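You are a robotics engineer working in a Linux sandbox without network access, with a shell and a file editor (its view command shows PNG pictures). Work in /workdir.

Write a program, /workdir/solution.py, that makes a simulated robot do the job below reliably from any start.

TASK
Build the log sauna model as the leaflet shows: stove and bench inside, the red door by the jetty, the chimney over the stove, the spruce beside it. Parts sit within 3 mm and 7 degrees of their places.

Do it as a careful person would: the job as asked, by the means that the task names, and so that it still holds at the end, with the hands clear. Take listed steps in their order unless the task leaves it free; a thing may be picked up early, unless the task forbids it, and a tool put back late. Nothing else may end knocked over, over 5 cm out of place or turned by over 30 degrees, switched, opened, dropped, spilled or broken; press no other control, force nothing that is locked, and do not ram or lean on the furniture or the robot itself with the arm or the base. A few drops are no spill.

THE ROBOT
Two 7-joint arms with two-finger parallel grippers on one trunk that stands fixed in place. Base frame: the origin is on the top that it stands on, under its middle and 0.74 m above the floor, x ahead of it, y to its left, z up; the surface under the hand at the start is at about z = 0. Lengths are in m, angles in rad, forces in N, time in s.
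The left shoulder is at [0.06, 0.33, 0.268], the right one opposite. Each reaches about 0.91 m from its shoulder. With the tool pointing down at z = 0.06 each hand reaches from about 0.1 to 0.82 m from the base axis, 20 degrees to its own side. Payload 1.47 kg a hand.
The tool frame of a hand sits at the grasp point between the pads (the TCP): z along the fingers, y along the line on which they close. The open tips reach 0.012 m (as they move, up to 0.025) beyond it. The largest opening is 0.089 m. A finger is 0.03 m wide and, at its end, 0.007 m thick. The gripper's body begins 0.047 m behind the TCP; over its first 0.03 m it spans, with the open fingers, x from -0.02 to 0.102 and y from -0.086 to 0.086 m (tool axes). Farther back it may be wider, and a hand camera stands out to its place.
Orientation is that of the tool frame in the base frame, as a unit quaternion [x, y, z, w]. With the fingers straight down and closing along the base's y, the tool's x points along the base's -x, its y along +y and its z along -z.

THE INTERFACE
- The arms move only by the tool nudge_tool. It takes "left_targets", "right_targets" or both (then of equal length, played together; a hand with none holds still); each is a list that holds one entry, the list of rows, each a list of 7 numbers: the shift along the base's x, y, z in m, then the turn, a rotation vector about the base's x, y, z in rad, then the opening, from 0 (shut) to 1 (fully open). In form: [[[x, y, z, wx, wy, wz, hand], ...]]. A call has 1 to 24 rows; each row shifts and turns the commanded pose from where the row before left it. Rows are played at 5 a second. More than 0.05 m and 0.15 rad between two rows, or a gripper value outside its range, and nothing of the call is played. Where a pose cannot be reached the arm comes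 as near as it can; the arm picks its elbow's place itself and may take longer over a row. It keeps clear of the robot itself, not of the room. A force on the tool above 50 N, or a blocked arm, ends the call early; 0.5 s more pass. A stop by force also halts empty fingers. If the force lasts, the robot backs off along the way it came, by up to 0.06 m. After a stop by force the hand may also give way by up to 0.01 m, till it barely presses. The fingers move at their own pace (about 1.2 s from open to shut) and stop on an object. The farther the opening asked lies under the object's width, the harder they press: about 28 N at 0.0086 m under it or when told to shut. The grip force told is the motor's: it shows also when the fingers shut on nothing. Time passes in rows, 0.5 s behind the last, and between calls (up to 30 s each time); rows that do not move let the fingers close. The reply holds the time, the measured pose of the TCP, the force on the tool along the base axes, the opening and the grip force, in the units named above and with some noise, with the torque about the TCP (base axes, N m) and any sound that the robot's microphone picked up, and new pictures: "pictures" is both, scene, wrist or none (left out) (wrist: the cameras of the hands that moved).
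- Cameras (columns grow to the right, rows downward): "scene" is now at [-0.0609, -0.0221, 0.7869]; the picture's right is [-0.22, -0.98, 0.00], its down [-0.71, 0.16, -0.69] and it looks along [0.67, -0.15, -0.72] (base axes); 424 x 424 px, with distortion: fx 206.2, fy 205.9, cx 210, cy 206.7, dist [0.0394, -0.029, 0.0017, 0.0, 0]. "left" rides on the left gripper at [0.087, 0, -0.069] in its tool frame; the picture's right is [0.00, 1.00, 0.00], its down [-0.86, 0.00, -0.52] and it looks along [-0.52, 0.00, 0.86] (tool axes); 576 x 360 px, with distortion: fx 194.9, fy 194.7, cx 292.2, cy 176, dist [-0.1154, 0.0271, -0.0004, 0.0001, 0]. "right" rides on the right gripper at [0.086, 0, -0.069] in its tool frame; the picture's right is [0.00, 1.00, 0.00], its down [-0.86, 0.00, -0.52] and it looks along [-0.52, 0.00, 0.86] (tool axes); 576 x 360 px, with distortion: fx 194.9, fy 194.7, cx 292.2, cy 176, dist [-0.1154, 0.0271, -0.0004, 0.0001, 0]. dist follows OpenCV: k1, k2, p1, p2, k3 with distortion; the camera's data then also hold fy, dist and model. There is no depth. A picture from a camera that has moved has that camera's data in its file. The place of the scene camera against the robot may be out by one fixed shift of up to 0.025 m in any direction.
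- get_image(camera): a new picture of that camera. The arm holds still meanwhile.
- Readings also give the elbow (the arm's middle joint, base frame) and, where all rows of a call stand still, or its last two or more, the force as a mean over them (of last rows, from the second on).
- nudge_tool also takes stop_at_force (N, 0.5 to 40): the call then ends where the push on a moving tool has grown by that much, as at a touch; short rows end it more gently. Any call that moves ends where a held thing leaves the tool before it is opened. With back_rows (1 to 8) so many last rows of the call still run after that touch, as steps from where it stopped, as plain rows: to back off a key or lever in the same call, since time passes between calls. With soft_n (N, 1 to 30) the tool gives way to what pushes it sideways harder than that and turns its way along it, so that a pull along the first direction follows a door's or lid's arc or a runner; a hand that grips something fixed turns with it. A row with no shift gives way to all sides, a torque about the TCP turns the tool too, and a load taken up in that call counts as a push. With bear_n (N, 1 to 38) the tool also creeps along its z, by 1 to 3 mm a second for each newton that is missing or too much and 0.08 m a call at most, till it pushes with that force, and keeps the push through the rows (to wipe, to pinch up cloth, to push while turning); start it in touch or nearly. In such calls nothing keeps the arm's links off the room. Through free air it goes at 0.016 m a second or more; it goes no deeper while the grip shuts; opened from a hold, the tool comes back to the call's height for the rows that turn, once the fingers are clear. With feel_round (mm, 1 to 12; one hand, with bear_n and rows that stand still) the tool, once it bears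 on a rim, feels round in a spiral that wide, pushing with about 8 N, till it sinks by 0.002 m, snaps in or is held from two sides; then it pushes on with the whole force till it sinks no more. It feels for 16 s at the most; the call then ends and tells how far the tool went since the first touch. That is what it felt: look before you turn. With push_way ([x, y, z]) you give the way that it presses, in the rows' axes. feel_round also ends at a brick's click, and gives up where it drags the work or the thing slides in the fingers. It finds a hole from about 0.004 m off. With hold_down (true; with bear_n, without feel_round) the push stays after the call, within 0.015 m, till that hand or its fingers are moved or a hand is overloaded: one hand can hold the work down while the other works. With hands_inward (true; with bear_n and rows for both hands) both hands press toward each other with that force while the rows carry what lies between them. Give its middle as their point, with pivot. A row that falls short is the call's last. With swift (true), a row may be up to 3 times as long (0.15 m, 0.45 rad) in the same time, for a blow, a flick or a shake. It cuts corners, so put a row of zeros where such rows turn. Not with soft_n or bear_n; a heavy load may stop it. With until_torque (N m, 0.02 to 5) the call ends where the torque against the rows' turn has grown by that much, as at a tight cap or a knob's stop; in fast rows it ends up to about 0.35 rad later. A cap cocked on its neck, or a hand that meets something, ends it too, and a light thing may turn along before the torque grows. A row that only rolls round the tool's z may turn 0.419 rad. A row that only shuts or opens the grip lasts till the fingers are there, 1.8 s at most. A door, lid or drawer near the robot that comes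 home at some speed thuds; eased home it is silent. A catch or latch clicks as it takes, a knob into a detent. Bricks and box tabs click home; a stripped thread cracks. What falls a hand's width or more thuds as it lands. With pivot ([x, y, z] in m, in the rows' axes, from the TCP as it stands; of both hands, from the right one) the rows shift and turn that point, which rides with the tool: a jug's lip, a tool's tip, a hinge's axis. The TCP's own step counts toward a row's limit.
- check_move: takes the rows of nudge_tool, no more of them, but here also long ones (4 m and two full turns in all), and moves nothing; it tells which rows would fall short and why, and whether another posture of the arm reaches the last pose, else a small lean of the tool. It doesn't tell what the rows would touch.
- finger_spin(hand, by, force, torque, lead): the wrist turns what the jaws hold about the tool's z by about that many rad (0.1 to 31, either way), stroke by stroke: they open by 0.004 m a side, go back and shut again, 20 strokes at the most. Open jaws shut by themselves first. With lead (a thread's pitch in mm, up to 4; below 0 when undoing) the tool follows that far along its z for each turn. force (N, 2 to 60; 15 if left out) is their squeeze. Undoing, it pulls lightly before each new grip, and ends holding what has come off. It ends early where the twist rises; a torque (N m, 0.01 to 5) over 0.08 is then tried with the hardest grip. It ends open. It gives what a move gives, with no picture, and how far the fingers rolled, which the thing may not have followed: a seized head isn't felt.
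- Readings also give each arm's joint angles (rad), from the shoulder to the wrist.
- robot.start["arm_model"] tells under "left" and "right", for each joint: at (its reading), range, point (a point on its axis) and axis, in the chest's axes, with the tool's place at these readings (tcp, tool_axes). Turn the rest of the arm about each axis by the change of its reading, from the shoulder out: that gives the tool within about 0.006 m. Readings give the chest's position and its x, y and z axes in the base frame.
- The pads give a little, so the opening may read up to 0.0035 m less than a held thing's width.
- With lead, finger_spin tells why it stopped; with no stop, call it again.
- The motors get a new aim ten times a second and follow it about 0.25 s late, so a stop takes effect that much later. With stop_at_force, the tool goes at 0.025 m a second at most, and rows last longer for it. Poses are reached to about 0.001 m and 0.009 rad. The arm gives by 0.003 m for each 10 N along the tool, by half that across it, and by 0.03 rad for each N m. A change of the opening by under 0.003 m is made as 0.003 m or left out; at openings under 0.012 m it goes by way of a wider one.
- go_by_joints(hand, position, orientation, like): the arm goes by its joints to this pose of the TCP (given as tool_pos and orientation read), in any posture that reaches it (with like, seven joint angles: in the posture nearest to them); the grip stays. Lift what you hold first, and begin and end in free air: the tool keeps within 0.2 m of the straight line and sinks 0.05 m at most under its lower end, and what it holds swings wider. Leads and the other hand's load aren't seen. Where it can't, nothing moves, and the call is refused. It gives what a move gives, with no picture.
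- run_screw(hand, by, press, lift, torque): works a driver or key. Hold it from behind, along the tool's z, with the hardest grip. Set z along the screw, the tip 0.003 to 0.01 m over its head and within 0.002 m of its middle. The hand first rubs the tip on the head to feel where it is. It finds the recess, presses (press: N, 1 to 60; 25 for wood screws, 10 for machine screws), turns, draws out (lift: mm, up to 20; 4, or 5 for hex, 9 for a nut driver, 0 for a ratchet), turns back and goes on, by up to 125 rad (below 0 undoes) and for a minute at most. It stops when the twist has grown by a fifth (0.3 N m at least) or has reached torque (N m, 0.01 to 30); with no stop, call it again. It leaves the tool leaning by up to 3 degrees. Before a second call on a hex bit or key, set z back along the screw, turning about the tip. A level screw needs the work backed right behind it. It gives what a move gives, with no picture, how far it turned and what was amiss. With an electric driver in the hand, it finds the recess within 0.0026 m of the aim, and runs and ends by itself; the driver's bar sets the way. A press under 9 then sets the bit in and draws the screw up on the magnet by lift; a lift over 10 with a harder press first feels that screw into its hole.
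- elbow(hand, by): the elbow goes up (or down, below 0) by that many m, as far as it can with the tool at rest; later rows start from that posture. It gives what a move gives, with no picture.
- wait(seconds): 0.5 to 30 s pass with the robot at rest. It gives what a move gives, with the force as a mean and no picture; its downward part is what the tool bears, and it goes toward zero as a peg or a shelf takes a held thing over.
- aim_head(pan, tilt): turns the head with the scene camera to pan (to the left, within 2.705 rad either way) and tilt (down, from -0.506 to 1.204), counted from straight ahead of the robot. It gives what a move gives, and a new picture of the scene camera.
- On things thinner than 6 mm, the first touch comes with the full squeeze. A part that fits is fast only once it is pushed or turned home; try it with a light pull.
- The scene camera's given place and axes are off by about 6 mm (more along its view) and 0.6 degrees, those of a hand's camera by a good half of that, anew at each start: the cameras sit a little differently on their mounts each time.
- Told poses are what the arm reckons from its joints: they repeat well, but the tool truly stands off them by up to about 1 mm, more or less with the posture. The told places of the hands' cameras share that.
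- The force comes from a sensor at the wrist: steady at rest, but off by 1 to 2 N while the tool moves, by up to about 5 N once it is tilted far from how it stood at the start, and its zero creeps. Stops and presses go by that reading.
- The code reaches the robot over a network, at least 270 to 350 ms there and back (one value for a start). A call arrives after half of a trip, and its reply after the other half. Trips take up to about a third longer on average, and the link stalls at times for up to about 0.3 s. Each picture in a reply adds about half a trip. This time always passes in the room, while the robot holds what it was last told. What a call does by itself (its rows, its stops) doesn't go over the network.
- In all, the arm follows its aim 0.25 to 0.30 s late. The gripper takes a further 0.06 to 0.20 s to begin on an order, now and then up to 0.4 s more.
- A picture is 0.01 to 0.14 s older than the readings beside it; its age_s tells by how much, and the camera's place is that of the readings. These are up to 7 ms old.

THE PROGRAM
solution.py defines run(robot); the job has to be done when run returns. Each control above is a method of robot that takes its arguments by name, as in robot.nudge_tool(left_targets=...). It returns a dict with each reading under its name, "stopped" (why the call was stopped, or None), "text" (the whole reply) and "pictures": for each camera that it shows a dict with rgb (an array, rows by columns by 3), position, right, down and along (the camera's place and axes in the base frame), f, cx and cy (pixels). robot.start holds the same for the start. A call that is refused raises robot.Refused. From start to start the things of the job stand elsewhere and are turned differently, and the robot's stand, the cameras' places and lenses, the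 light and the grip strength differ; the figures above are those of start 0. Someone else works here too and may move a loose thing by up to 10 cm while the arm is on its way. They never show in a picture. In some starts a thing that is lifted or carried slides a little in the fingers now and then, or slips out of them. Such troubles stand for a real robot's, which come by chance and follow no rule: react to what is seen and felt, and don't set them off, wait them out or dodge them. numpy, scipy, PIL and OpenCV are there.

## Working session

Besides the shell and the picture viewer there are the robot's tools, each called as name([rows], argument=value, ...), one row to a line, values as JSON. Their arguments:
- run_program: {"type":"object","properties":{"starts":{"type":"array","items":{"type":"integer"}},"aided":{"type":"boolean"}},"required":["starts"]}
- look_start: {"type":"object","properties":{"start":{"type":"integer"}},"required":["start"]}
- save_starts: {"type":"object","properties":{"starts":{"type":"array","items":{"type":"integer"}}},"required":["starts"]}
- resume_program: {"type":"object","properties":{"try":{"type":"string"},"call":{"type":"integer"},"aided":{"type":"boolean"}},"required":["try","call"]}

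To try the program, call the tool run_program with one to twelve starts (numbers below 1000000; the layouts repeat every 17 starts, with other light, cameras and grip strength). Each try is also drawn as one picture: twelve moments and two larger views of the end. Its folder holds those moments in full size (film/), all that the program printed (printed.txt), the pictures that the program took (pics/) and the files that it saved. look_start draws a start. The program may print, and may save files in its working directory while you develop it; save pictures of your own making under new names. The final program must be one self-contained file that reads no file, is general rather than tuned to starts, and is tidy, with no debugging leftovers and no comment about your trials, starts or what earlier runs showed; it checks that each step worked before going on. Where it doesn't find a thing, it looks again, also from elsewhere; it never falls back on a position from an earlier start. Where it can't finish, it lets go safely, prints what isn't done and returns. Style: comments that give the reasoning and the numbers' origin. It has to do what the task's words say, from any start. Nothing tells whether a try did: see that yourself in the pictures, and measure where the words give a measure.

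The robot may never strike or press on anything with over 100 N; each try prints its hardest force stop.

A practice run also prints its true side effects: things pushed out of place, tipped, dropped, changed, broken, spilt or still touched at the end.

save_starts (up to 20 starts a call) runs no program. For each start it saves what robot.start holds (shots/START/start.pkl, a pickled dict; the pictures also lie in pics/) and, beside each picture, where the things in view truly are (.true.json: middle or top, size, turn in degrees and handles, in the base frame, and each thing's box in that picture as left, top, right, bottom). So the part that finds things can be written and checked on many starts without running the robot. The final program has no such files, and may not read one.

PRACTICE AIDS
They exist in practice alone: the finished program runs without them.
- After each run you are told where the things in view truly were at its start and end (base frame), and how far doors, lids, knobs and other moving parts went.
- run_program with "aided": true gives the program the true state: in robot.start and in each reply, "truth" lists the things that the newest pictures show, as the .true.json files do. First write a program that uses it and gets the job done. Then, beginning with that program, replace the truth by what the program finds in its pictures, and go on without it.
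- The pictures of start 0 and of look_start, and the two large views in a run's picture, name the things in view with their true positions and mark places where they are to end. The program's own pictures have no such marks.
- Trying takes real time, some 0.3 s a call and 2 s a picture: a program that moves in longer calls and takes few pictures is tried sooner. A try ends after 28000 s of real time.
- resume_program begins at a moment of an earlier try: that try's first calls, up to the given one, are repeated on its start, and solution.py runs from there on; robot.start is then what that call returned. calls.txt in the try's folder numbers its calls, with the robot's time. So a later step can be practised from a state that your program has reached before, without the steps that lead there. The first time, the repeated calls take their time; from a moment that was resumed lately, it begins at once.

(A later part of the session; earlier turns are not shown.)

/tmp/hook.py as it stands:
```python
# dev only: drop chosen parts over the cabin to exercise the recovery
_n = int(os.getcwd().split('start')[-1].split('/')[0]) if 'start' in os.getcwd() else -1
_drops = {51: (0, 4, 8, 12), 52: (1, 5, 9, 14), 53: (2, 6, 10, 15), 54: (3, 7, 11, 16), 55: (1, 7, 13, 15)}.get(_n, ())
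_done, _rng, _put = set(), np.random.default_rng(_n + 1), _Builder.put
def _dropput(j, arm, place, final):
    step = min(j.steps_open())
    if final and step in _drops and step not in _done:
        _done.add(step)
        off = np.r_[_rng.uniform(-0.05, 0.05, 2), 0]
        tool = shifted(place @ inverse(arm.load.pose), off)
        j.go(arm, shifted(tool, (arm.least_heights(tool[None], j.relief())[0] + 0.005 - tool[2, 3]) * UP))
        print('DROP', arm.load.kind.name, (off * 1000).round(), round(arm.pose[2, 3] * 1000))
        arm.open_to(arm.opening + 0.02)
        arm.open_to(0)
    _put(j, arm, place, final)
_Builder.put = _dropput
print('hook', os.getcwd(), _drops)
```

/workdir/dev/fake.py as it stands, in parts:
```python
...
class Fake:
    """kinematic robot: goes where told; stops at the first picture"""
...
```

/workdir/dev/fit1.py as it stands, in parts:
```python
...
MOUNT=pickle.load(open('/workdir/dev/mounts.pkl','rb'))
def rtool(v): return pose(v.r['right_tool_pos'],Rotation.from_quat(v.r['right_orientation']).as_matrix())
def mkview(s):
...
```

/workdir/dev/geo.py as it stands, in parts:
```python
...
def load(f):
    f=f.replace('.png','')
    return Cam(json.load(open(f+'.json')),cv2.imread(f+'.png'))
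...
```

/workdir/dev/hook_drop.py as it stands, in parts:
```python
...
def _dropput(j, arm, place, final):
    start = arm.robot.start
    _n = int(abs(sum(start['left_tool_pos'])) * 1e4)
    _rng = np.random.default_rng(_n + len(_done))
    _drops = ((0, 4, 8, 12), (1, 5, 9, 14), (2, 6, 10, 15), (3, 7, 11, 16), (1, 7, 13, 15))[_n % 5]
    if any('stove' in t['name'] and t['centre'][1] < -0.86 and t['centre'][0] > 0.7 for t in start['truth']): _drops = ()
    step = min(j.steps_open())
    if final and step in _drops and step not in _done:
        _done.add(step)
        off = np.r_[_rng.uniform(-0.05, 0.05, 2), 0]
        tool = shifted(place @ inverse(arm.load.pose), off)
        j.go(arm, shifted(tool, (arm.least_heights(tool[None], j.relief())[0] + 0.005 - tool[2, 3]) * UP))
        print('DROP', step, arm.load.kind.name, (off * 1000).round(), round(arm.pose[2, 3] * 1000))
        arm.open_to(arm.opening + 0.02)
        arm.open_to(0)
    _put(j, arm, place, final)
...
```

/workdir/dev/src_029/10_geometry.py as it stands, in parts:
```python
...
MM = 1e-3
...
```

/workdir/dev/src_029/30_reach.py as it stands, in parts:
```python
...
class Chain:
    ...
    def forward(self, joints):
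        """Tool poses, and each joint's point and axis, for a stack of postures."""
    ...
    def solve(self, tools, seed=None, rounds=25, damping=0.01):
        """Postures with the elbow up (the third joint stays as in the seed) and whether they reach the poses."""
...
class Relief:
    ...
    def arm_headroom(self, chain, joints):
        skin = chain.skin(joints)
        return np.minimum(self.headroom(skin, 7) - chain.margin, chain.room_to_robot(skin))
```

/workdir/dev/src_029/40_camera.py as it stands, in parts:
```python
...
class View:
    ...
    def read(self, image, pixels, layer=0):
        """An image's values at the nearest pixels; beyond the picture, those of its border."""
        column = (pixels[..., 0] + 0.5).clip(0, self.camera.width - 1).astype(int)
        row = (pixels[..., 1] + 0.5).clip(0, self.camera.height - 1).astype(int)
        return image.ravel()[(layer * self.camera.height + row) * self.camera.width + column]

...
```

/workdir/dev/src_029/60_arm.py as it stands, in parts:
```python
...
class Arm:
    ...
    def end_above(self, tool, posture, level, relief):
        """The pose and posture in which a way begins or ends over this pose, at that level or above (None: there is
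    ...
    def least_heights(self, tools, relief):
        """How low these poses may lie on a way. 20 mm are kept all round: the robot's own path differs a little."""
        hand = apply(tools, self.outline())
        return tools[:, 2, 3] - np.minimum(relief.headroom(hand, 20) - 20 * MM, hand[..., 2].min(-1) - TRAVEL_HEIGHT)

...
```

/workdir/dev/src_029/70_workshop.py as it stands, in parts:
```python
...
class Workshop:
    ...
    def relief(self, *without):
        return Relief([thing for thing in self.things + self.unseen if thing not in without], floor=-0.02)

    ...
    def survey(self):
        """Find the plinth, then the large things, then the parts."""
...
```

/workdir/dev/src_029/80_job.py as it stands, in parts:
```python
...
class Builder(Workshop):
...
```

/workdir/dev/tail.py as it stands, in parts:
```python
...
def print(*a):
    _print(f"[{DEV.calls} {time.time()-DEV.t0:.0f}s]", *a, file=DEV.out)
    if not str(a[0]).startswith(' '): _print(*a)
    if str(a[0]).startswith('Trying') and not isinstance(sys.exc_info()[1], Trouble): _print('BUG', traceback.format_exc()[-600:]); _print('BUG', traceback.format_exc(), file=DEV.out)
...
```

```bash
cd /workdir && cat > dev/t9.py <<'E'
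exec(open('/workdir/dev/fake.py').read())
import traceback
for f in sorted(glob.glob('/workdir/shots/*/start.pkl'),key=lambda f:int(f.split('/')[-2]))+sorted(glob.glob('/workdir/runs/02[4-8]*/start.pkl')):
    st=pickle.load(open(f,'rb')); n=int(f.split('/')[-2].split('start')[-1]); print(n,n%17,st['left_tool_pos'],st['right_tool_pos'],st['right_joint angles'])
st=pickle.load(open('/workdir/shots/100/start.pkl','rb'))
r=Fake(st); b=Builder(r)
def ways(self,goal,relief,like=None):
    (planned,), (reached,) = self.chain.solve(goal[None], like)
    start_room, goal_room = relief.arm_headroom(self.chain, np.array([self.joints, planned]))
    least = self.least_heights(np.array([self.pose, goal]), relief) + 5 * MM
    print(self.side,goal[:3,3],planned,reached,start_room,goal_room,least)
    for level in np.arange(least.min(), 0.45, 0.025):
        start = self.end_above(self.pose, self.joints, max(level, least[0]), relief)
        end = self.end_above(goal, planned, max(level, least[1]), relief)
        if start and end:
            way=np.linspace(start[1], end[1], 40); tools=self.chain.forward(way)[0]
            print(round(level,3),relief.arm_headroom(self.chain, way).min().round(3),way[:,3].min().round(2),(tools[:, 2, 3] - self.least_heights(tools, relief)).min().round(3))
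        else: print(level,bool(start),bool(end))
o=Arm.ways_to
def w(s,*a): ways(s,*a); return o(s,*a)
Arm.ways_to=w
try: b.survey()
except (Stop,Trouble) as e: print(repr(e))
E
OMP_NUM_THREADS=1 python dev/t9.py 2>&1 | tail -100
```

```text
0 0 [0.4218, 0.1918, 0.3022] [0.4096, -0.2147, 0.272] [1.368, -0.607, -0.845, 2.257, -0.454, 1.344, -2.41]
1 1 [0.4607, -0.0447, 0.2243] [0.2225, -0.8201, 0.224] [-0.848, 0.173, -0.433, 1.861, 0.079, 1.126, 1.834]
2 2 [0.4622, -0.0149, 0.3301] [0.2228, -0.8195, 0.2165] [-1.148, 0.164, -0.108, 1.874, 0.019, 1.103, 1.88]
3 3 [0.3577, 0.1592, 0.3291] [0.3403, -0.1951, 0.3406] [1.075, -0.649, -0.435, 2.227, -0.26, 1.518, -2.41]
4 4 [0.3908, -0.0311, 0.2936] [0.6652, -0.3302, 0.2161] [-0.763, 0.803, 1.182, 1.396, -0.738, 1.422, -2.733]
5 5 [0.4479, 0.2632, 0.3045] [0.4434, -0.1318, 0.2707] [0.935, -0.166, -0.428, 2.08, -0.073, 1.213, -2.604]
6 6 [0.4622, -0.0214, 0.3239] [0.2216, -0.6965, 0.2165] [-0.412, -0.284, -0.695, 2.3, -0.206, 1.072, 2.155]
7 7 [0.4258, 0.4789, 0.2465] [0.4588, 0.0591, 0.2751] [0.71, 0.276, 0.073, 1.557, -0.021, 1.309, -2.356]
8 8 [0.5023, -0.0347, 0.249] [0.5501, -0.3308, 0.2487] [1.81, -0.628, -1.508, 1.88, -0.644, 1.356, -2.665]
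9 9 [0.3741, 0.1184, 0.3201] [0.434, -0.3308, 0.3196] [1.435, -0.874, -0.949, 2.079, -0.675, 1.649, -2.498]
10 10 [0.461, -0.0347, 0.2563] [0.5498, -0.33, 0.2562] [1.808, -0.627, -1.497, 1.864, -0.639, 1.375, -2.67]
11 11 [0.3489, 0.1776, 0.3363] [0.4092, -0.2161, 0.3033] [1.374, -0.616, -0.812, 2.178, -0.438, 1.431, -2.412]
12 12 [0.3872, -0.0571, 0.3402] [0.6652, -0.3303, 0.2159] [-0.602, 0.623, 0.846, 1.419, -0.471, 1.307, -2.869]
13 13 [0.3599, 0.1542, 0.3228] [0.4182, -0.1996, 0.2837] [1.398, -0.548, -0.85, 2.194, -0.414, 1.347, -2.417]
14 14 [0.4602, -0.0494, 0.2477] [0.0701, -0.846, 0.216] [-0.632, 0.29, -1.016, 1.869, 0.271, 1.133, 1.396]
15 15 [0.4901, -0.0104, 0.2823] [0.4341, -0.3299, 0.2824] [1.124, -0.628, -0.885, 2.21, -0.482, 1.386, -2.702]
16 16 [0.3864, -0.0583, 0.2973] [0.5497, -0.3303, 0.2164] [1.827, -0.682, -1.543, 1.939, -0.712, 1.304, -2.625]
100 15 [0.3873, -0.056, 0.3129] [0.2229, -0.8201, 0.2164] [-0.593, 0.211, -0.709, 1.873, 0.154, 1.112, 1.78]
104 2 [0.4614, -0.0415, 0.2237] [0.2227, -0.8198, 0.224] [-0.838, 0.173, -0.443, 1.861, 0.082, 1.126, 1.833]
42 8 [0.4627, -0.0178, 0.3127] [0.5491, -0.3297, 0.2164] [1.834, -0.74, -1.517, 1.932, -0.761, 1.342, -2.59]
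44 10 [0.4626, -0.0242, 0.2459] [0.5498, -0.3297, 0.2458] [1.808, -0.611, -1.52, 1.888, -0.63, 1.339, -2.677]
45 11 [0.3631, 0.1464, 0.3266] [0.3705, -0.1274, 0.3434] [1.058, -0.398, -0.382, 2.07, -0.147, 1.445, -2.421]
47 13 [0.3685, 0.1327, 0.3093] [0.369, -0.1311, 0.3487] [1.045, -0.408, -0.375, 2.063, -0.147, 1.463, -2.428]
48 14 [0.4608, -0.0341, 0.2231] [0.2228, -0.8199, 0.2226] [-0.328, 0.281, -1.019, 1.855, 0.262, 1.148, 1.703]
49 15 [0.3869, -0.0625, 0.2922] [0.4342, -0.3296, 0.2932] [1.253, -0.73, -0.932, 2.173, -0.569, 1.471, -2.616]
44 10 [0.4626, -0.0242, 0.2459] [0.5498, -0.3297, 0.2458] [1.808, -0.611, -1.52, 1.888, -0.63, 1.339, -2.677]
48 14 [0.4608, -0.0341, 0.2231] [0.2228, -0.8199, 0.2226] [-0.328, 0.281, -1.019, 1.855, 0.262, 1.148, 1.703]
50 16 [0.3872, -0.0589, 0.3183] [0.2225, -0.8198, 0.2161] [-0.906, 0.175, -0.368, 1.874, 0.07, 1.105, 1.841]
56 5 [0.3928, 0.245, 0.2942] [0.436, -0.1547, 0.2858] [1.452, -0.36, -0.881, 2.091, -0.286, 1.297, -2.461]
59 8 [0.463, -0.0129, 0.2567] [0.5502, -0.3305, 0.2572] [1.792, -0.494, -1.555, 1.874, -0.513, 1.309, -2.758]
66 15 [0.3856, -0.0691, 0.3421] [0.5498, -0.3303, 0.2163] [1.827, -0.675, -1.546, 1.939, -0.707, 1.3, -2.628]
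51 0 [0.4225, 0.1892, 0.275] [0.3607, -0.1511, 0.3149] [1.082, -0.492, -0.429, 2.208, -0.201, 1.391, -2.409]
52 1 [0.4607, -0.0407, 0.2705] [0.2228, -0.82, 0.2165] [-0.829, 0.18, -0.45, 1.874, 0.087, 1.107, 1.829]
54 3 [0.4561, 0.2119, 0.2946] [0.4047, -0.2247, 0.2778] [1.347, -0.648, -0.826, 2.262, -0.469, 1.375, -2.409]
55 4 [0.3897, -0.0396, 0.3021] [0.5495, -0.3296, 0.216] [1.829, -0.684, -1.543, 1.939, -0.714, 1.304, -2.623]
57 6 [0.4622, -0.0195, 0.3148] [0.4341, -0.33, 0.3147] [1.257, -0.716, -0.908, 2.114, -0.545, 1.525, -2.627]
67 16 [0.4581, -0.0665, 0.2558] [0.2228, -0.8197, 0.2164] [-0.829, 0.18, -0.45, 1.874, 0.087, 1.107, 1.829]
60 9 [0.3587, 0.1576, 0.3512] [0.6657, -0.3299, 0.2165] [-0.482, 0.56, 0.656, 1.426, -0.346, 1.271, -2.939]
61 10 [0.3888, -0.0451, 0.2972] [0.5498, -0.3304, 0.2163] [1.827, -0.682, -1.543, 1.939, -0.714, 1.304, -2.625]
62 11 [0.3639, 0.1444, 0.3155] [0.3711, -0.1261, 0.3167] [1.105, -0.408, -0.429, 2.145, -0.171, 1.372, -2.4]
64 13 [0.426, 0.1803, 0.2994] [0.3707, -0.1267, 0.339] [1.065, -0.398, -0.389, 2.082, -0.15, 1.433, -2.417]
65 14 [0.3903, -0.0292, 0.3231] [0.2227, -0.8197, 0.2164] [-0.668, 0.199, -0.627, 1.873, 0.129, 1.11, 1.798]
68 0 [0.4335, 0.1639, 0.2693] [0.4056, -0.2234, 0.3293] [1.353, -0.627, -0.773, 2.119, -0.424, 1.506, -2.428]
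left [0.307 0.719 0.33 ] [ 0.   -0.05 -1.    1.77  0.    1.44  0.  ] True -0.027930408716201782 0.23047219216823578 [0.127 0.126]
0.126 -0.028 1.69 0.191
0.151 -0.028 1.69 0.191
0.176 -0.028 1.69 0.191
0.201 -0.028 1.69 0.191
0.226 -0.028 1.69 0.191
0.251 -0.028 1.69 0.191
0.276 -0.028 1.69 0.191
0.301 -0.028 1.69 0.191
0.326 -0.028 1.65 0.204
0.351 -0.028 1.57 0.227
0.376 -0.029 1.48 0.252
0.401 -0.03 1.38 0.277
0.426 -0.031 1.26 0.299
right [ 0.52 -0.15  0.33] [ 0.386 -0.071  0.     1.869 -0.032  1.197  0.209] True -0.008607043884694576 0.17590291798114777 [0.302 0.129]
0.129 -0.025 1.67 0.005
0.154 -0.025 1.67 0.005
0.179 -0.025 1.67 0.005
0.204 -0.025 1.67 0.005
0.229 -0.025 1.67 0.005
0.254 -0.025 1.67 0.005
0.279 -0.025 1.67 0.005
0.304 -0.025 1.67 0.007
0.329 -0.026 1.59 0.032
0.354 -0.026 1.51 0.057
0.379 -0.027 1.41 0.082
0.404 -0.032 1.31 0.107
0.429 -0.035 1.18 0.132
Trouble('there is no clear way for the arm')
```

```bash
cd /workdir && awk '$2>1330' runs/029_start104/calls.txt | awk '{printf "%s:%s:%s ", $1,$2,substr($4,1,2)}' | fold -w 200 | head -30; echo; ls runs/029_start104/pics | grep png | tail -50 | tr '\n' ' '; cat runs/029_start104/pics/$(ls runs/029_start104/pics | grep json | tail -1) | head -40
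```

```text
584:1333.4:nu 585:1336.1:go 586:1337.9:nu 587:1339.0:nu 588:1341.4:nu 589:1343.1:nu 590:1344.9:nu 591:1347.5:nu 592:1349.2:nu 593:1351.3:nu 594:1352.4:nu 595:1355.7:nu 596:1356.9:go 597:1359.8:nu 598:
1360.9:nu 599:1363.1:nu 600:1364.9:nu 601:1366.2:nu 602:1369.0:nu 603:1370.5:nu 604:1372.7:nu 605:1374.7:nu 606:1375.8:nu 607:1379.1:nu 608:1380.3:go 609:1382.1:nu 610:1383.2:nu 611:1385.6:nu 612:1387
.4:nu 613:1389.3:nu 614:1391.6:nu 615:1393.4:nu 616:1395.6:nu 617:1396.7:nu 618:1399.9:nu 619:1401.0:go 620:1403.8:nu 621:1404.9:nu 622:1407.2:nu 623:1409.0:nu 624:1410.3:nu 625:1413.2:nu 626:1414.7:n
u 627:1416.8:nu 628:1419.0:nu 629:1420.0:nu 630:1421.9:nu 631:1425.1:go 632:1426.1:nu 633:1428.4:go 634:1429.4:nu 635:1458.9:go 636:1460.0:nu 637:1462.6:go 638:1464.7:nu 639:1466.5:go 640:1467.6:nu 64
1:1469.7:go 642:1470.8:nu 643:1472.7:nu 644:1474.3:go 645:1477.2:nu 646:1478.4:nu 647:1480.4:nu 648:1482.3:go 649:1484.9:nu 650:1486.0:nu 651:1488.1:go 652:1489.3:nu 653:1492.0:go 654:1493.9:nu 655:14
96.7:go 656:1497.8:nu 657:1525.3:go 658:1526.4:nu 659:1530.3:go 660:1531.5:nu 661:1537.3:go 662:1539.1:nu 663:1540.2:nu 664:1550.0:nu 665:1551.7:go 666:1553.5:nu 667:1554.6:nu 668:1557.0:nu 669:1558.8
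:nu 670:1560.7:nu 671:1563.2:nu 672:1564.9:nu 673:1567.0:nu 674:1568.1:nu 675:1571.1:nu 676:1572.2:go 677:1575.1:nu 678:1576.2:nu 679:1578.3:nu 680:1580.0:nu 681:1581.3:nu 682:1584.1:nu 683:1585.7:nu 
684:1587.8:nu 685:1590.0:nu 686:1591.2:nu 687:1594.8:nu 688:1600.4:go 689:1603.3:nu 690:1604.4:nu 691:1606.8:nu 692:1608.5:nu 693:1610.2:nu 694:1612.8:nu 695:1614.4:nu 696:1616.5:nu 697:1617.6:nu 698:
1620.6:nu 699:1622.3:go 700:1625.2:nu 701:1626.3:nu 702:1628.5:nu 703:1630.2:nu 704:1631.6:nu 705:1634.5:nu 706:1636.1:nu 707:1638.2:nu 708:1640.0:nu 709:1641.1:nu 710:1643.0:nu 711:1646.1:go 712:1647
.2:nu 713:1650.1:go 714:1652.0:nu 715:1671.4:go 716:1672.5:nu 717:1674.4:go 718:1675.6:nu 719:1677.4:go 720:1678.5:nu 721:1680.5:go 722:1681.6:nu 723:1684.3:go 724:1687.1:nu 725:1688.2:nu 726:1690.4:n
u 727:1692.0:go 728:1696.0:nu 729:1697.2:nu 730:1699.0:nu 731:1700.8:go 732:1702.6:nu 733:1703.7:nu 734:1705.7:go 735:1706.8:nu 736:1709.4:go 737:1711.3:nu 738:1741.1:go 739:1742.7:nu 740:1743.8:nu 74
1:1745.7:nu 742:1749.5:go 743:1750.6:nu 744:1752.7:nu 745:1755.3:go 746:1757.7:go 747:1761.3:go 748:1763.2:go 749:1765.0:nu 750:1766.0:nu 751:1776.5:nu 752:1779.4:go 753:1782.0:go 754:1783.8:go 755:17
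86.0:go 756:1787.9:nu 757:1789.1:nu 758:1791.5:nu 759:1793.2:nu 760:1794.9:nu 761:1797.2:nu 762:1798.9:nu 763:1801.9:nu 764:1803.1:nu 765:1805.7:nu 766:1807.2:go 767:1810.2:nu 768:1811.3:nu 769:1813.6
:nu 770:1815.2:nu 771:1816.5:nu 772:1817.9:nu 773:1819.6:nu 774:1821.3:nu 775:1822.9:go 776:1826.3:nu 777:1829.7:nu 778:1831.4:nu 779:1833.7:nu 780:1835.6:nu 781:1836.7:nu 782:1838.7:nu 783:1842.4:go 
784:1843.8:nu 785:1844.9:nu 786:1851.0:go 787:1852.1:nu 788:1859.9:nu 789:1863.7:go 790:1865.4:go 791:1867.2:nu 792:1868.2:nu 793:1870.5:go 794:1871.6:nu 795:1877.5:nu 796:1879.5:go 797:1881.6:go 798:
1884.0:go 799:1885.5:go 800:1887.3:nu 801:1891.3:nu 802:1893.4:nu 803:1903.3:nu 804:1905.9:nu 805:1908.7:nu 806:1910.3:nu 807:1913.8:go 808:1916.9:go 809:1919.0:go 810:1920.2:nu 811:1922.2:go 812:1923
.3:nu 813:1928.7:go 
665_right.png 672_right.png 676_right.png 684_right.png 687_right.png 689_right.png 692_right.png 694_right.png 696_right.png 698_right.png 702_right.png 706_right.png 708_right.png 710_right.png 712_right.png 714_right.png 716_right.png 720_right.png 724_right.png 731_right.png 735_right.png 743_right.png 747_right.png 754_right.png 759_right.png 767_right.png 770_right.png 772_right.png 774_right.png 776_right.png 778_right.png 780_right.png 783_right.png 787_right.png 791_right.png 793_right.png 796_right.png 799_right.png 802_right.png 809_left.png 816_right.png 824_right.png 828_right.png 841_right.png 845_right.png 847_right.png 852_right.png 854_right.png 871_right.png 873_right.png {"position": [0.5534, -0.5964, 0.2889], "right": [-0.261, -0.9653, 0.0011], "down": [-0.8257, 0.2239, 0.5179], "along": [-0.5001, 0.1343, -0.8555], "f": 194.9, "cx": 292.2, "cy": 176.0, "fy": 194.7, "dist": [-0.1154, 0.0271, -0.0004, 0.0001, 0], "model": "radial", "age_s": 0.053}
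```

```bash
cd /workdir && cat src/55_plan.py
```

```text
# ---------------------------------------------------------------------------
# Grips, and chains of them that take a part from where it lies to its place
# ---------------------------------------------------------------------------

# Ways to come at a part or to leave it: the play of each jaw and the room outside it (mm), and a cost.
JAW_PLAYS = ((7, 4, 0.0), (4, 3, 0.6), (2.5, 2, 1.5), (1.5, 1, 4.0))
# A plan that is under way is not given up for the last millimetre: the hand stops at a touch.
LAST_PLAYS = (*JAW_PLAYS, (1.5, 0, 8.0))
HANDOVER_PLAY = 6 * MM
LEAFLET_OFF = pose(-0.07 * Z)       # from the grip on the leaflet to where the hand is clear of it
HOVER = 0.045           # the hand stops this far above a grip or a place, to look
# Costs count a slant of 40 degrees as 1. On that scale:
REGRIP_COST, HANDOVER_COST, LEAFLET_COST = 6.0, 12.0, 8.0


class Grips(SimpleNamespace):
    """A table of grips on a part: the tool's pose in the part's frame, the width between the jaws,
    a cost, and a number shared by the grips that come from one direction to one stretch of the part."""

    def __getitem__(self, chosen):
        return Grips(**{name: column[chosen] for name, column in vars(self).items()})

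    def best_by_direction(self, costs, count):
        order = np.lexsort((costs, self.direction))
        rank = np.arange(len(order)) - np.searchsorted(self.direction[order], self.direction[order])
        return order[(rank < count) & np.isfinite(costs[order])]


@functools.cache
def all_grips(kind):
    shape, rows = kind.shape, []
    steps = np.arange(-shape.radius, shape.radius, MM)
    for number, axis in enumerate(kind.grip_axes):
        start = -Z if abs(axis[2]) < 0.5 else X
        cells = shape.middle + (steps[:, None, None] * start + steps[:, None] * np.cross(axis, start)).reshape(-1, 3)
        enter, leave = shape.crossings(cells, np.tile(axis, (len(cells), 1)))
        hit = enter < leave
        near, far = np.where(hit, enter, np.inf).min(1), np.where(hit, leave, -np.inf).max(1)
        cells, near, far = cells[hit.any(1)] - shape.middle, near[hit.any(1)], far[hit.any(1)]
        for step in range(24):
            way = turn(*axis * step * 15 * DEG) @ start
            side = np.cross(axis, way)
            x, z = cells @ side, cells @ way
            for aside in np.arange(-4, 5) * (10 * MM if np.ptp(x) > 0.06 else 5 * MM):
                lane, wider_lane = np.abs(x - aside) < 16 * MM, np.abs(x - aside) < 18 * MM
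                for tip in (z[lane].min() + np.array([6, 9, 12, 16, 21, 28, 36, 45]) * MM if lane.any() else ()):
                    between, about = lane & (z < tip), wider_lane & (z < tip + 2 * MM)
                    low, high = near[between].min(), far[between].max()
                    # The jaws must meet faces or ridges. On a slope they would squeeze the part out.
                    if max(low - near[about].min(), far[about].max() - high) > 0.4 * MM or tip > z[lane].max() + 3 * MM:
                        continue
                    touched = between & (z > tip - 38 * MM) & (near < low + 0.6 * MM) & (far > high - 0.6 * MM)
                    if touched.sum() < 12 or high - low > 0.06:
                        continue
                    lever = length(cells[touched].mean(0) * [1, 1, 0.5])
                    cost = 30 / np.sqrt(touched.sum() + 20) + (lever / 0.03) ** 2 + abs(aside) / 0.05
                    tcp = shape.middle + aside * side + (low + high) / 2 * axis + (tip - fingertip(high - low)) * way
                    stretch = 1 + np.sign(aside) * (abs(aside) > 0.025)
                    rows += [(pose(tcp, np.transpose([flip * side, flip * axis, way])), high - low, cost,
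                              int(150 * number + 6 * step + 2 * stretch + (flip > 0))) for flip in (1, -1)]
    return Grips(**dict(zip(("tool", "width", "cost", "direction"), map(np.array, zip(*rows)))))


@functools.lru_cache(maxsize=40)
def own_relief(kind, up):
    """The part alone, with this direction of it upward and its middle at the origin, and its pose there."""
    place = pose(rotation=turn_onto(up, UP)) @ pose(-kind.shape.middle)
    return Relief([Thing(kind, place)], around((0, 0), 0.14), floor=-1.0), place


def room_for_hand(kind, grips, place, relief, plays_to_try=JAW_PLAYS):
    """For grips on a part in this pose: the cost of the widest play that the
    surroundings and the part itself leave the jaws (inf: none), and that play."""
    own, own_place = own_relief(kind, tuple(place[2, :3].round(2)))
    costs, plays = np.full(len(grips.tool), np.inf), np.zeros(len(grips.tool))
    tools, own_tools = ((T @ grips.tool).astype(np.float32) for T in (place, own_place))
    widths = np.round(grips.width / MM) * MM
    # Slanted by more than 70 degrees, the hand's body meets the table before the fingers get anywhere.
    worth_trying = tools[:, 2, 2] < -np.cos(70 * DEG)
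    for width in np.unique(widths[worth_trying]):
        for play, room, cost in plays_to_try:
            left = np.flatnonzero(worth_trying & (widths == width) & np.isinf(costs))
            opening = width + 2 * play * MM
            pads, rest = hand_points(opening)
            # The tips come forward as the jaws close.
            over_ground = 2 * MM + max(fingertip(width) - fingertip(opening), 0)
            for frames, ground, points, margin, least in (
                    (tools, relief, pads, room, over_ground), (own_tools, own, pads, int(play > 3), 0),
                    (tools, relief, rest, room + 3, 5 * MM), (own_tools, own, rest, 3, 2 * MM)):
                left = left[ground.headroom(apply(frames[left], points), margin) > (least if room else least / 3)]
            # A part that sits a little askew in the fingers swings the hand's body out by much more.
            cramped = relief.headroom(apply(tools[left], rest), 13) < 12 * MM
            costs[left], plays[left] = cost + 1.5 * cramped, play * MM
    return costs, plays


def posture_costs(chain, tools, relief):
    """How awkward it is for an arm to come down onto these poses (inf: it cannot)."""
    costs = np.full(len(tools), np.inf)
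    near = np.flatnonzero(length(apply(tools, [[0, 0, -0.22]])[:, 0] - chain.shoulder) < 0.78)
    if len(near):
        joints, reaches = chain.solve(tools[near])
        near, joints = near[reaches], joints[reaches]
    if len(near):
        above, reaches = chain.solve(shifted(tools[near], HOVER * UP), joints)
        clear = relief.arm_headroom(chain, joints)
        to_ends = np.minimum(joints - chain.low, chain.high - joints)
        slant = np.arccos(np.clip(-tools[near, 2, 2], -1, 1))
        cost = ((slant / (40 * DEG)) ** 2 + (np.maximum(1 - to_ends / 0.3, 0) ** 2).sum(1)
                + np.maximum(1 - clear / 0.02, 0) * 3 + np.maximum(np.abs(above - joints).max(1) - 0.25, 0) * 5)
        # A wrist that is bent back has to pass through its straight posture to get there.
        cost += 2 * np.clip((0.45 - joints[:, 5]) / 0.6, 0, 1)
        costs[near] = np.where(reaches & (clear > 0), cost + chain.distrust(joints), np.inf)
    return costs


def access_costs(kind, grips, places, relief, arms):
    """What it costs to take a part from each pose, or to leave it there: by pose, arm and grip."""
    costs = np.full((len(places), len(arms), len(grips.tool)), np.inf, np.float32)
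    room = np.array([room_for_hand(kind, grips, place, relief)[0] for place in places]).reshape(costs.shape[::2])
    where, which = np.nonzero(np.isfinite(room))
    for k, arm in enumerate(arms):
        for some in np.array_split(np.arange(len(where)), len(where) // 2000 + 1):
            i, j = where[some], which[some]
            costs[i, k, j] = room[i, j] + arm.reluctance + posture_costs(arm.chain, places[i] @ grips.tool[j], relief)
    return costs


def cheapest(costs):
    return np.unravel_index(costs.argmin(), costs.shape)


def resting_poses(kind, relief, arms):
    """Poses in which a part may be set down on the way: on roomy, flat spots within easy reach."""
    pitch = 4 * MM
    spots = np.dstack(np.meshgrid(np.arange(0.34, 0.85, pitch), np.arange(-1.0, 0.9, pitch)))
    ground = relief.under(spots, 2)
    flat = (cv2.dilate(ground, None) - cv2.erode(ground, None) < MM) & (np.abs(ground - TRAY_HEIGHT / 2) < 6 * MM)
    room = cv2.distanceTransform(flat.astype(np.uint8), cv2.DIST_L2, 5) * pitch
    # The arms are most agile about 0.52 m from their shoulders.
    strains = [np.abs(length(spots - arm.chain.shoulder[:2]) - 0.52) for arm in arms]
    poses = []
    for strain in strains + [np.max(strains, 0)]:
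        best = cheapest(np.where(room > 0.025, 0.3 * strain - np.minimum(room, 0.08), np.inf))
        room[length(spots - spots[best]) < 0.05] = 0
        for down in kind.downs:
            poses.extend(kind.resting(down, *spots[best], np.arange(12) * 30 * DEG, ground[best]))
    points = apply(np.array(poses), kind.shape.skin(8 * MM))
    level = relief.under(points, 7).max(1) - relief.under(points).min(1) < MM
    return np.array(poses)[level]


def room_between_hands(first, second):
    """How near two hands with these grips get to each other, as the one comes and the other goes."""
    room = np.inf
    for holder, mover in ((first, second), (second, first)):
        points = np.vstack(hand_points(mover.width + 2 * HANDOVER_PLAY))[::3]
        points = np.vstack([points - back * Z for back in (0, 0.015, 0.03)])
        room = min(room, hand_shape(holder.width).depths(apply(inverse(holder.tool) @ mover.tool, points)).min())
    return room


def meeting_pose(arms, grips, relief):
    """The part's pose in the air in which two arms hold it best with these grips, and its cost."""
    random = np.random.default_rng(0)
    places = pose(random.uniform([0.42, -0.15, 0.2], [0.6, 0.15, 0.3], (4000, 3)), Rotation.random(4000, 0).as_matrix())
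    tools = [places @ grip.tool for grip in grips]
    # Each hand comes from its own side and rather from above.
    inward = (tools[0] - tools[1])[:, :3, 2] @ unit(arms[1].chain.shoulder - arms[0].chain.shoulder)
    fit = (inward > 0.9) & (np.maximum(tools[0][:, 2, 2], tools[1][:, 2, 2]) < -0.2)
    costs = np.where(fit, 0, np.inf)
    for arm, tool, grip in zip(arms, tools, grips):
        for back in (0, 0.1):
            fit = np.isfinite(costs)
            stand = tool[fit] @ pose(-back * Z)
            room = relief.headroom(apply(stand, hand_points(grip.width)[1]), 20)
            costs[fit] += np.where(room > 0.03, posture_costs(arm.chain, stand, relief) / 2, np.inf)
    return places[costs.argmin()], costs.min()


class Move(SimpleNamespace):
    """The next move of a part: an arm takes it (in this frame, one of its symmetries) with a grip,
    perhaps hands it over, and sets it down in a pose, which is final or not. The cost is that of the whole way."""
    handover = drag = None


def plan_direct(part, grips, goals, to_goals, relief, arms):
    totals = access_costs(part.kind, grips, part.pose[None], relief, arms) + grips.cost + to_goals
    goal, arm, grip = best = cheapest(totals)
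    return Move(cost=totals[best], part=part, frame=np.eye(4), arm=arms[arm], grip=grips[grip],
                place=goals[goal], final=True)


def plan_detour(part, grips, goals, to_goals, relief, arms):
    """The best way with up to three stops, or with a handover, to turn the part over or to change arms."""
    kind = part.kind
    from_here = access_costs(kind, grips, part.pose @ kind.symmetries, relief, arms)
    chosen = np.unique(np.concatenate([grips.best_by_direction(grips.cost + costs, 2)
                                       for costs in (0, *from_here.min(0), *to_goals.min(0))]))
    grips, from_here = grips[chosen], from_here[..., chosen]
    rests = resting_poses(kind, relief, arms)
    places = np.concatenate([goals, rests])
    access = np.concatenate([to_goals[..., chosen], access_costs(kind, grips, rests, relief, arms)])
    # Backward from the goal: the cost of finishing from each pose, and from each grip.
    from_place = np.where(np.arange(len(places)) < len(goals), 0, np.inf)
    for _ in range(4):
        onward = access + from_place[:, None, None]
        from_place[len(goals):] = REGRIP_COST + (access + grips.cost + onward.min(0)).min((1, 2))[len(goals):]
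    taking, finishing = from_here.min(0) + grips.cost, onward.min(0)

    def move(cost, first, last):
        place = onward[:, last[0], last[1]].argmin()
        return Move(cost=cost, part=part, frame=kind.symmetries[from_here[:, first[0], first[1]].argmin()],
                    arm=arms[first[0]], grip=grips[first[1]], place=places[place], final=place < len(goals))

    best = move((taking + finishing).min(), *[cheapest(taking + finishing)] * 2)
    # The hands' bodies need the two grips to come from well apart.
    apart = grips.tool[:, :3, 2] @ grips.tool[:, :3, 2].T < np.cos(75 * DEG)
    for giver, taker in itertools.permutations(range(2)):
        totals = np.where(apart, HANDOVER_COST + taking[giver][:, None] + grips.cost + finishing[taker], np.inf)
        # The cheapest pairs may all crowd round the part's middle, so a sample of the dearer ones follows them.
        ranks = np.r_[:1500, np.geomspace(1500, max(np.isfinite(totals).sum(), 1500), 1500).astype(int)]
        pairs = np.argsort(totals, None)[np.unique(ranks.clip(max=totals.size - 1))]
        for first, second in zip(*np.unravel_index(pairs, totals.shape)):
            if totals[first, second] > best.cost - 1.5 or np.isinf(totals[first, second]):
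                break
            room = room_between_hands(grips[first], grips[second])
            total = totals[first, second] + (max(0.015 - room, 0) / 0.005) ** 2
            if room > 4 * MM and total < best.cost - 1.5:
                meeting, cost = meeting_pose((arms[giver], arms[taker]), (grips[first], grips[second]), relief)
                if total + cost / 2 < best.cost:
                    best = move(total + cost / 2, (giver, first), (taker, second))
                    best.handover = SimpleNamespace(arm=arms[taker], grip=grips[second], place=meeting)
    return best


def pressing_pose(part, places, relief, arms):
    """The cost, the arm and the tool's pose (in the part's frame) for a shut hand to press on
    the part's top, near its centre of weight, and to stay on it through these poses of the part."""
    alone, centre = Relief([part]), apply(part.pose, part.shape.balance)
    spots = centre + MM * np.array([(0, 0, 0)] + [(*p, 0) for r in (5, 9) for p in circle(r, 8)])
    spots[:, 2] = alone.under(spots)
    spots = spots[spots[:, 2] > spots[:, 2].max() - MM]
    spot, yaw, pitch = combinations(np.arange(len(spots)), np.arange(24) * 15 * DEG, np.arange(-6, 7) * 10 * DEG)
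    # A slanted hand bears on an edge of its tips.
    tools = hand_pose(spots[spot], yaw, pitch) @ pose(np.outer(np.sign(pitch), 0.016 * X) - fingertip(0) * Z)
    tools, choices = inverse(part.pose) @ tools, []
    for arm in arms:
        costs = arm.reluctance + length((spots[spot] - centre)[:, :2]) / (5 * MM)
        for place in places:
            left = np.flatnonzero(np.isfinite(costs))
            pads, rest = (apply(place @ tools[left], points) for points in hand_points(0))
            clear = (relief.headroom(pads, 3) > 2 * MM) & (relief.headroom(rest, 6) > 6 * MM)
            costs[left] += np.where(clear, posture_costs(arm.chain, place @ tools[left], relief), np.inf) / len(places)
        choices.append((costs.min(), arm, tools[costs.argmin()]))
    return min(choices, key=lambda choice: choice[0])


def plan_drag(part, relief, arms):
    """A way over level ground to where the jaws can get at a part that lies hemmed in or too far out."""
    kind, middle = part.kind, pose(part.middle)
    steps = np.stack(np.meshgrid(np.arange(-25, 26), np.arange(-25, 26), np.arange(-7, 8), indexing="ij"), -1)
    twists = np.zeros((steps[..., 0].size, 6))
    twists[:, [0, 1, 5]] = steps.reshape(-1, 3) * [8 * MM, 8 * MM, 9 * DEG]
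    places = (twisted(middle, twists) @ inverse(middle) @ part.pose).reshape(*steps.shape[:3], 4, 4)
    # The part may brush past things: its outline is taken 3 mm smaller. Its middle has to stay borne.
    points = part.shape.core(3 * MM)
    ground = relief.under(part.middle[None])[0]
    free = np.array([relief.under(apply(row, points)).max(-1) < ground + 5 * MM for row in places])
    inner = 0.7 * (points[::10] - part.shape.middle) + part.shape.middle
    free &= relief.under(apply(places, inner)).min(-1) > ground - MM
    here = (steps == 0).all(-1)
    distance = np.where(here, 0, np.inf)
    for _ in range(45):
        distance = np.where(free | here, np.minimum(distance, minimum_filter(distance, 3) + 1), np.inf)
    cells = np.random.default_rng(0).permutation(np.argwhere(np.isfinite(distance) & ~here))[:150]
    if not len(cells):
        return Move(cost=np.inf)
    grips = all_grips(kind)
    grips = grips[np.isfinite(room_for_hand(kind, grips, part.pose, Relief([], floor=ground))[0])]
    grips = grips[grips.best_by_direction(grips.cost, 3)]
    access = access_costs(kind, grips, places[tuple(cells.T)], relief, arms).min(1) + grips.cost
    # The place is to allow several good grips, not just one.
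    costs = np.sort(access, 1)[:, :8].mean(1) + 0.15 * distance[tuple(cells.T)]
    for k in np.argsort(costs)[:min(np.isfinite(costs).sum(), 20)]:
        way = [cells[k]]
        while distance[tuple(way[0])]:
            cell = tuple(way[0])
            before = np.argwhere((np.abs(steps - steps[cell]).max(-1) == 1) & (distance < distance[cell]))
            way.insert(0, before[length(steps[tuple(before.T)]).argmin()])
        way = places[tuple(np.transpose(way))]
        cost, arm, tool = pressing_pose(part, way[np.linspace(0, len(way) - 1, 4).astype(int)], relief, arms)
        if np.isfinite(cost):
            return Move(cost=cost + costs[k], part=part, arm=arm, drag=SimpleNamespace(tool=tool, way=way))
    return Move(cost=np.inf)


def plan(parts, goal, relief_without, arms, whim=0.0):
    """The next move that brings one of these like parts to the goal at the least cost (inf: there is none).
    The grips' costs are changed at random by up to whim, so that a grip that has failed gives way to another."""
    kind = parts[0].kind
    goals, grips = goal @ kind.symmetries, all_grips(kind)[:]
    grips.cost = grips.cost + np.random.default_rng(int(10 * whim)).uniform(0, whim, 2000)[grips.direction]
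    to_goals = access_costs(kind, grips, goals, relief_without(*parts), arms)
    best = Move(cost=np.inf)
    for planner, good_enough in ((plan_direct, 4.0), (plan_detour, 4.0 + REGRIP_COST)):
        for part in parts:
            if best.cost > good_enough + whim:
                move = planner(part, grips, goals, to_goals, relief_without(part), arms)
                best = move if move.cost < best.cost else best
    return best


def way_aside(leaflet, relief, arm):
    """Poses that take the leaflet out from under the right upper arm, which cannot sink past its top edge to reach far
    things (None: this arm cannot do it). It is swung back about its left end, away from the parts, and pushed right."""
    end = apply(leaflet.pose, [0, 0.211, 0])
    swung = pose(end, turn(z=-10 * DEG)) @ pose([0, -0.211, 0])
    # Its left corner keeps just behind the line on which it stood, where no part can lie.
    along = turn(z=-3 * DEG) @ leaflet.pose[:3, 1]
    # With that corner at y = -0.525 it is well clear of the right arm, and the left arm is near the end of its reach.
    for y in (-0.525, -0.5, -0.475):
        way = np.array([leaflet.pose, swung, shifted(swung, min(y - end[1], 0) * along)])
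        # The grip has to have some ease in hand, since the leaflet must also be got back.
        if leaflet_grip(way, relief, arm)[0] < 8:
            return way


def leaflet_grip(way, relief, arm):
    """The cost, the tool's pose (in the leaflet's frame) and the first posture for holding its left edge through
    these poses. The hand lies about level, camera down, with its wrist bent away from the right shoulder."""
    up_slope, dip, swivel = combinations((0.14, 0.16, 0.18, 0.2), (0, 0.08, 0.16), (0.35, 0.7))
    tools = LEAFLET_FACE @ pose(np.outer(up_slope, Z) + [-0.002, 0.211, 0], turn(x=dip) @ np.transpose([-Z, X, -Y]))
    joints = np.tile([0.9, 0.9, 0, 1.5, 2.3, 0.8, -0.3], (len(tools), 1))
    joints[:, 2], costs, postures = swivel, 0, []
    for stands in (way[0] @ tools @ LEAFLET_OFF, *(way[:, None] @ tools), way[-1] @ tools @ LEAFLET_OFF):
        joints, reaches = arm.chain.solve(stands, joints)
        hand = apply(stands, np.vstack(hand_points(0.05)))
        room = np.minimum(relief.headroom(hand, 6), relief.arm_headroom(arm.chain, joints))
        # A wrist or an elbow that stands straight cannot follow rows in all directions.
        cost = 0.3 / np.abs(joints[:, 5]) + 0.02 / room + 30 * np.maximum(0.8 - joints[:, 3], 0)
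        costs = costs + np.where(reaches & (room > 0), cost + arm.chain.distrust(joints), np.inf)
        postures.append(joints)
    return costs.min(), tools[costs.argmin()], postures[0][[costs.argmin()]]
```

```bash
cd /workdir && cat dev/tail.py | head -90; ls runs | tr '\n' ' '; ls runs/021_start36 | grep -c state; cat dev/lg.sh
```

```text
# ---- dev tail ----
import pickle, time, traceback, sys
np.set_printoptions(precision=3, suppress=True, linewidth=170)
def show(t): return f"{t.kind.name} {np.round(t.middle*1000).astype(int).tolist()} yaw {np.arctan2(t.pose[1,0],t.pose[0,0])/DEG:.0f} tilt {np.arccos(np.clip(t.pose[2,2],-1,1))/DEG:.0f} s{t.support:.2f}"
DEV = SimpleNamespace(calls=0, t0=time.time(), job=None, looks=0, reply=None, out=open('log.txt', 'w', buffering=1))
_print = print
def print(*a):
    _print(f"[{DEV.calls} {time.time()-DEV.t0:.0f}s]", *a, file=DEV.out)
    if not str(a[0]).startswith(' '): _print(*a)
    if str(a[0]).startswith('Trying') and not isinstance(sys.exc_info()[1], Trouble): _print('BUG', traceback.format_exc()[-600:]); _print('BUG', traceback.format_exc(), file=DEV.out)
def _wrap(cls, name, before=None, after=None):
    old = getattr(cls, name)
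    def new(self, *a, **k):
        if before: before(self, *a, **k)
        r = old(self, *a, **k)
        if after: after(self, r, *a, **k)
        return r
    setattr(cls, name, new)
def _state(j):
    f = lambda t: dict(vars(t), kind=t.kind.name, corners=t.shape.corners if t.kind.name in ('table', 'obstacle') else None)
    return dict(plinth=j.plinth and f(j.plinth), **{n: [f(t) for t in getattr(j, n)] for n in ('fixtures', 'loose', 'built', 'unseen')},
                flags={k: v for k, v in vars(j).items() if isinstance(v, (int, bool, np.ndarray))},
                arms=[dict({k: v for k, v in vars(a).items() if k not in ('robot', 'chain', 'camera', 'load')}, load=a.load and f(a.load), correction=a.camera.correction, white=a.camera.white) for a in j.arms])
class _Over(BaseException): pass
_read = Arm.read
def _readw(arm, r):
    _read(arm, r)
    if DEV.job and r is not arm.robot.start:
        DEV.calls += 1; DEV.reply = r
        print(f"      . {arm.side[0]} {sys._getframe(2).f_code.co_name}/{sys._getframe(3).f_code.co_name} t{r['clock']:.0f}", (arm.told[:3, 3] * 1000).round(1), f"o{arm.opening*1000:.1f}", arm.force, (r['stopped'] or '')[:110].replace('the force on the tool changed by as much as was asked; the commanded pose now lies on the ', 'TOUCH'), [l for l in r['text'].splitlines() if 'sound' in l or 'heard' in l] or '')
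        if time.time() - DEV.t0 > LIMIT: raise _Over
Arm.read = _readw
def _looked(arm, view):
    r = DEV.reply; DEV.looks += 1
    pickle.dump(dict(call=DEV.calls, side=arm.side, pic=r['pictures'][arm.side], opening=arm.opening, truth=r.get('truth'), state=_state(DEV.job), by=sys._getframe(2).f_code.co_name), open(f'look{DEV.calls:04d}.pkl', 'wb'))
_wrap(Arm, 'look', after=_looked)
def _checkpoint(j, step):
    pickle.dump(_state(j), open(f'state{DEV.calls:04d}.pkl', 'wb')); print(' == step', step, KIT[step].name, j.troubles)
_wrap(Builder, 'advance', before=_checkpoint)
_wrap(Builder, 'survey', after=lambda j, r: [print('    ', show(t), round(t.redness or 0, 2)) for t in j.things])
_wrap(Builder, 'note', after=lambda j, r, part, views: j.surveyed and print('   note', sys._getframe(2).f_code.co_name, show(part)))
_wrap(Builder, 'examine', before=lambda j, part, *a: print('   examine', show(part)))
_wrap(Builder, 'find_near', before=lambda j, kind, point, *a: print('   find_near', kind.name, (point * 1000).round()))
_wrap(Builder, 'sweep', before=lambda j: print('   sweep; missing', len(j.missing()), [k.name for k in j.missing()][:3]))
_wrap(Builder, 'calibrate', before=lambda j, a: setattr(DEV, 'cal', a.calibrated), after=lambda j, r, a: DEV.cal or print('   calibrated', a.side, twist_between(np.eye(4), a.camera.correction) * 1000, show(j.plinth)))
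def _conf(j, part, views): DEV.before = part.pose
_wrap(Builder, 'confirm', before=_conf, after=lambda j, r, part, views: print('   confirm', r, show(part), (twist_between(DEV.before, part.pose) * 1000).round(1), round(part.redness or 0, 2)))
_sl = lambda T: round(np.arccos(np.clip(-T[2, 2], -1, 1)) / DEG)
_wrap(Builder, 'take', before=lambda j, m: print('   take', m.arm.side, show(m.part), f'cost {m.cost:.1f} final {m.final} handover {bool(m.handover)} slant', [_sl(m.part.pose @ m.frame @ m.grip.tool), _sl(m.place @ (m.handover or m).grip.tool)], 'grip', (m.grip.tool[:3, 3] * 1000).round(), 'w', round(m.grip.width * 1000)))
_wrap(Builder, 'drag', before=lambda j, m: print('   drag', m.arm.side, show(m.part), _sl(m.part.pose @ m.drag.tool), 'to', show(Thing(m.part.kind, m.drag.way[-1]))))
_wrap(Builder, 'unload', before=lambda j, a, *r: print('   unload', a.side, a.load.kind.name, a.empty, a.load.astray))
_wrap(Builder, 'find_leaflet', after=lambda j, r: print('   leaflet', show(j.leaflet)))
_wrap(Builder, 'slide_leaflet', before=lambda j, w: print('   slide_leaflet to', show(Thing(LEAFLET, w[-1]))))
_wrap(Arm, 'way_to', after=lambda a, r, *x: print('      way', a.side[0], a.joints.round(2), r[1][-1].round(2)))
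def _restore(j, d):
    kinds = {k.name: k for k in globals().values() if isinstance(k, Kind)}
    def f(x):
        k = kinds.get(x['kind']) or Kind(x['kind'], Shape([Solid(x['corners'] / MM, 'white')]), [], [-Z])
        t = Thing(k, x['pose']); vars(t).update({a: b for a, b in x.items() if a not in ('kind', 'corners')}); return t
    j.plinth = d['plinth'] and f(d['plinth']); vars(j).update(d['flags'])
    for n in ('fixtures', 'loose', 'built', 'unseen'): setattr(j, n, [f(x) for x in d[n]])
    j.leaflet = next((t for t in j.fixtures if t.kind is LEAFLET), None)
    for a, x in zip(j.arms, d['arms']):
        vars(a).update({k: v for k, v in x.items() if k not in ('load', 'correction', 'white')})
        a.load = x['load'] and f(x['load']); a.camera.correction, a.camera.white = x['correction'], x['white']
LIMIT, _run, _Builder = 4800, run, Builder
def run(robot):
    import os, resource
    start = robot.start
    def made(robot):
        if start['clock'] > 0:
            d, n = open('/workdir/dev/resume.txt').read().split(); DEV.calls = int(n)
            robot.start = pickle.load(open(f'/workdir/runs/{d}/start.pkl', 'rb'))
        pickle.dump(robot.start, open('start.pkl', 'wb')); j = _Builder(robot)
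        if start['clock'] > 0: _restore(j, pickle.load(open(f'/workdir/runs/{d}/state{int(n):04d}.pkl', 'rb')))
        DEV.job = j
        return j
    globals()['Builder'] = made
    try:
        if os.path.exists('/workdir/dev/hook.py'): exec(open('/workdir/dev/hook.py').read(), globals())
        _run(robot)
    except (Exception, _Over):
        print(traceback.format_exc()[-700:])
    pickle.dump(_state(DEV.job), open('final.pkl', 'wb'))
    print('end: built', len(DEV.job.built), f'{time.time()-DEV.t0:.0f}s cpu {time.process_time():.0f}s rss {resource.getrusage(0).ru_maxrss // 1000}')
002_start5 003_start0 004_start0 005_start0 006_start0 007_start0 008_start0 009_start12 010_start17 010_start18 010_start19 010_start20 010_start22 010_start23 010_start24 010_start26 010_start28 010_start29 010_start32 010_start33 011_start0 011_start3 012_start17 012_start19 012_start24 012_start26 012_start29 012_start33 013_start29 013_start33 014_start33 015_start29 016_start29 017_start23 017_start33 018_start33 019_start22 019_start29 019_start33 020_start35 020_start39 020_start43 020_start46 021_start34 021_start36 021_start37 021_start38 021_start40 021_start41 022_start36 023_start36 024_start42 024_start44 024_start45 024_start47 024_start48 024_start49 025_start44 025_start48 025_start50 025_start56 025_start59 025_start66 026_start51 027_start51 027_start52 027_start54 027_start55 027_start57 027_start67 028_start60 028_start61 028_start62 028_start64 028_start65 028_start68 029_start100 029_start101 029_start102 029_start103 029_start104 029_start105 26
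#!/bin/sh
# lg.sh RUN FROM TO [all]: log lines between call numbers
awk -v a=$2 -v b=$3 -v all=$4 '{n=substr($1,2)+0; if(n>=a && n<=b && (all!="" || $3!=".")) print}' /workdir/runs/$1/log.txt | sed 's/\] */] /; s/  */ /g; s/ [0-9]*s\]/]/' | cut -c1-${W:-150}
```

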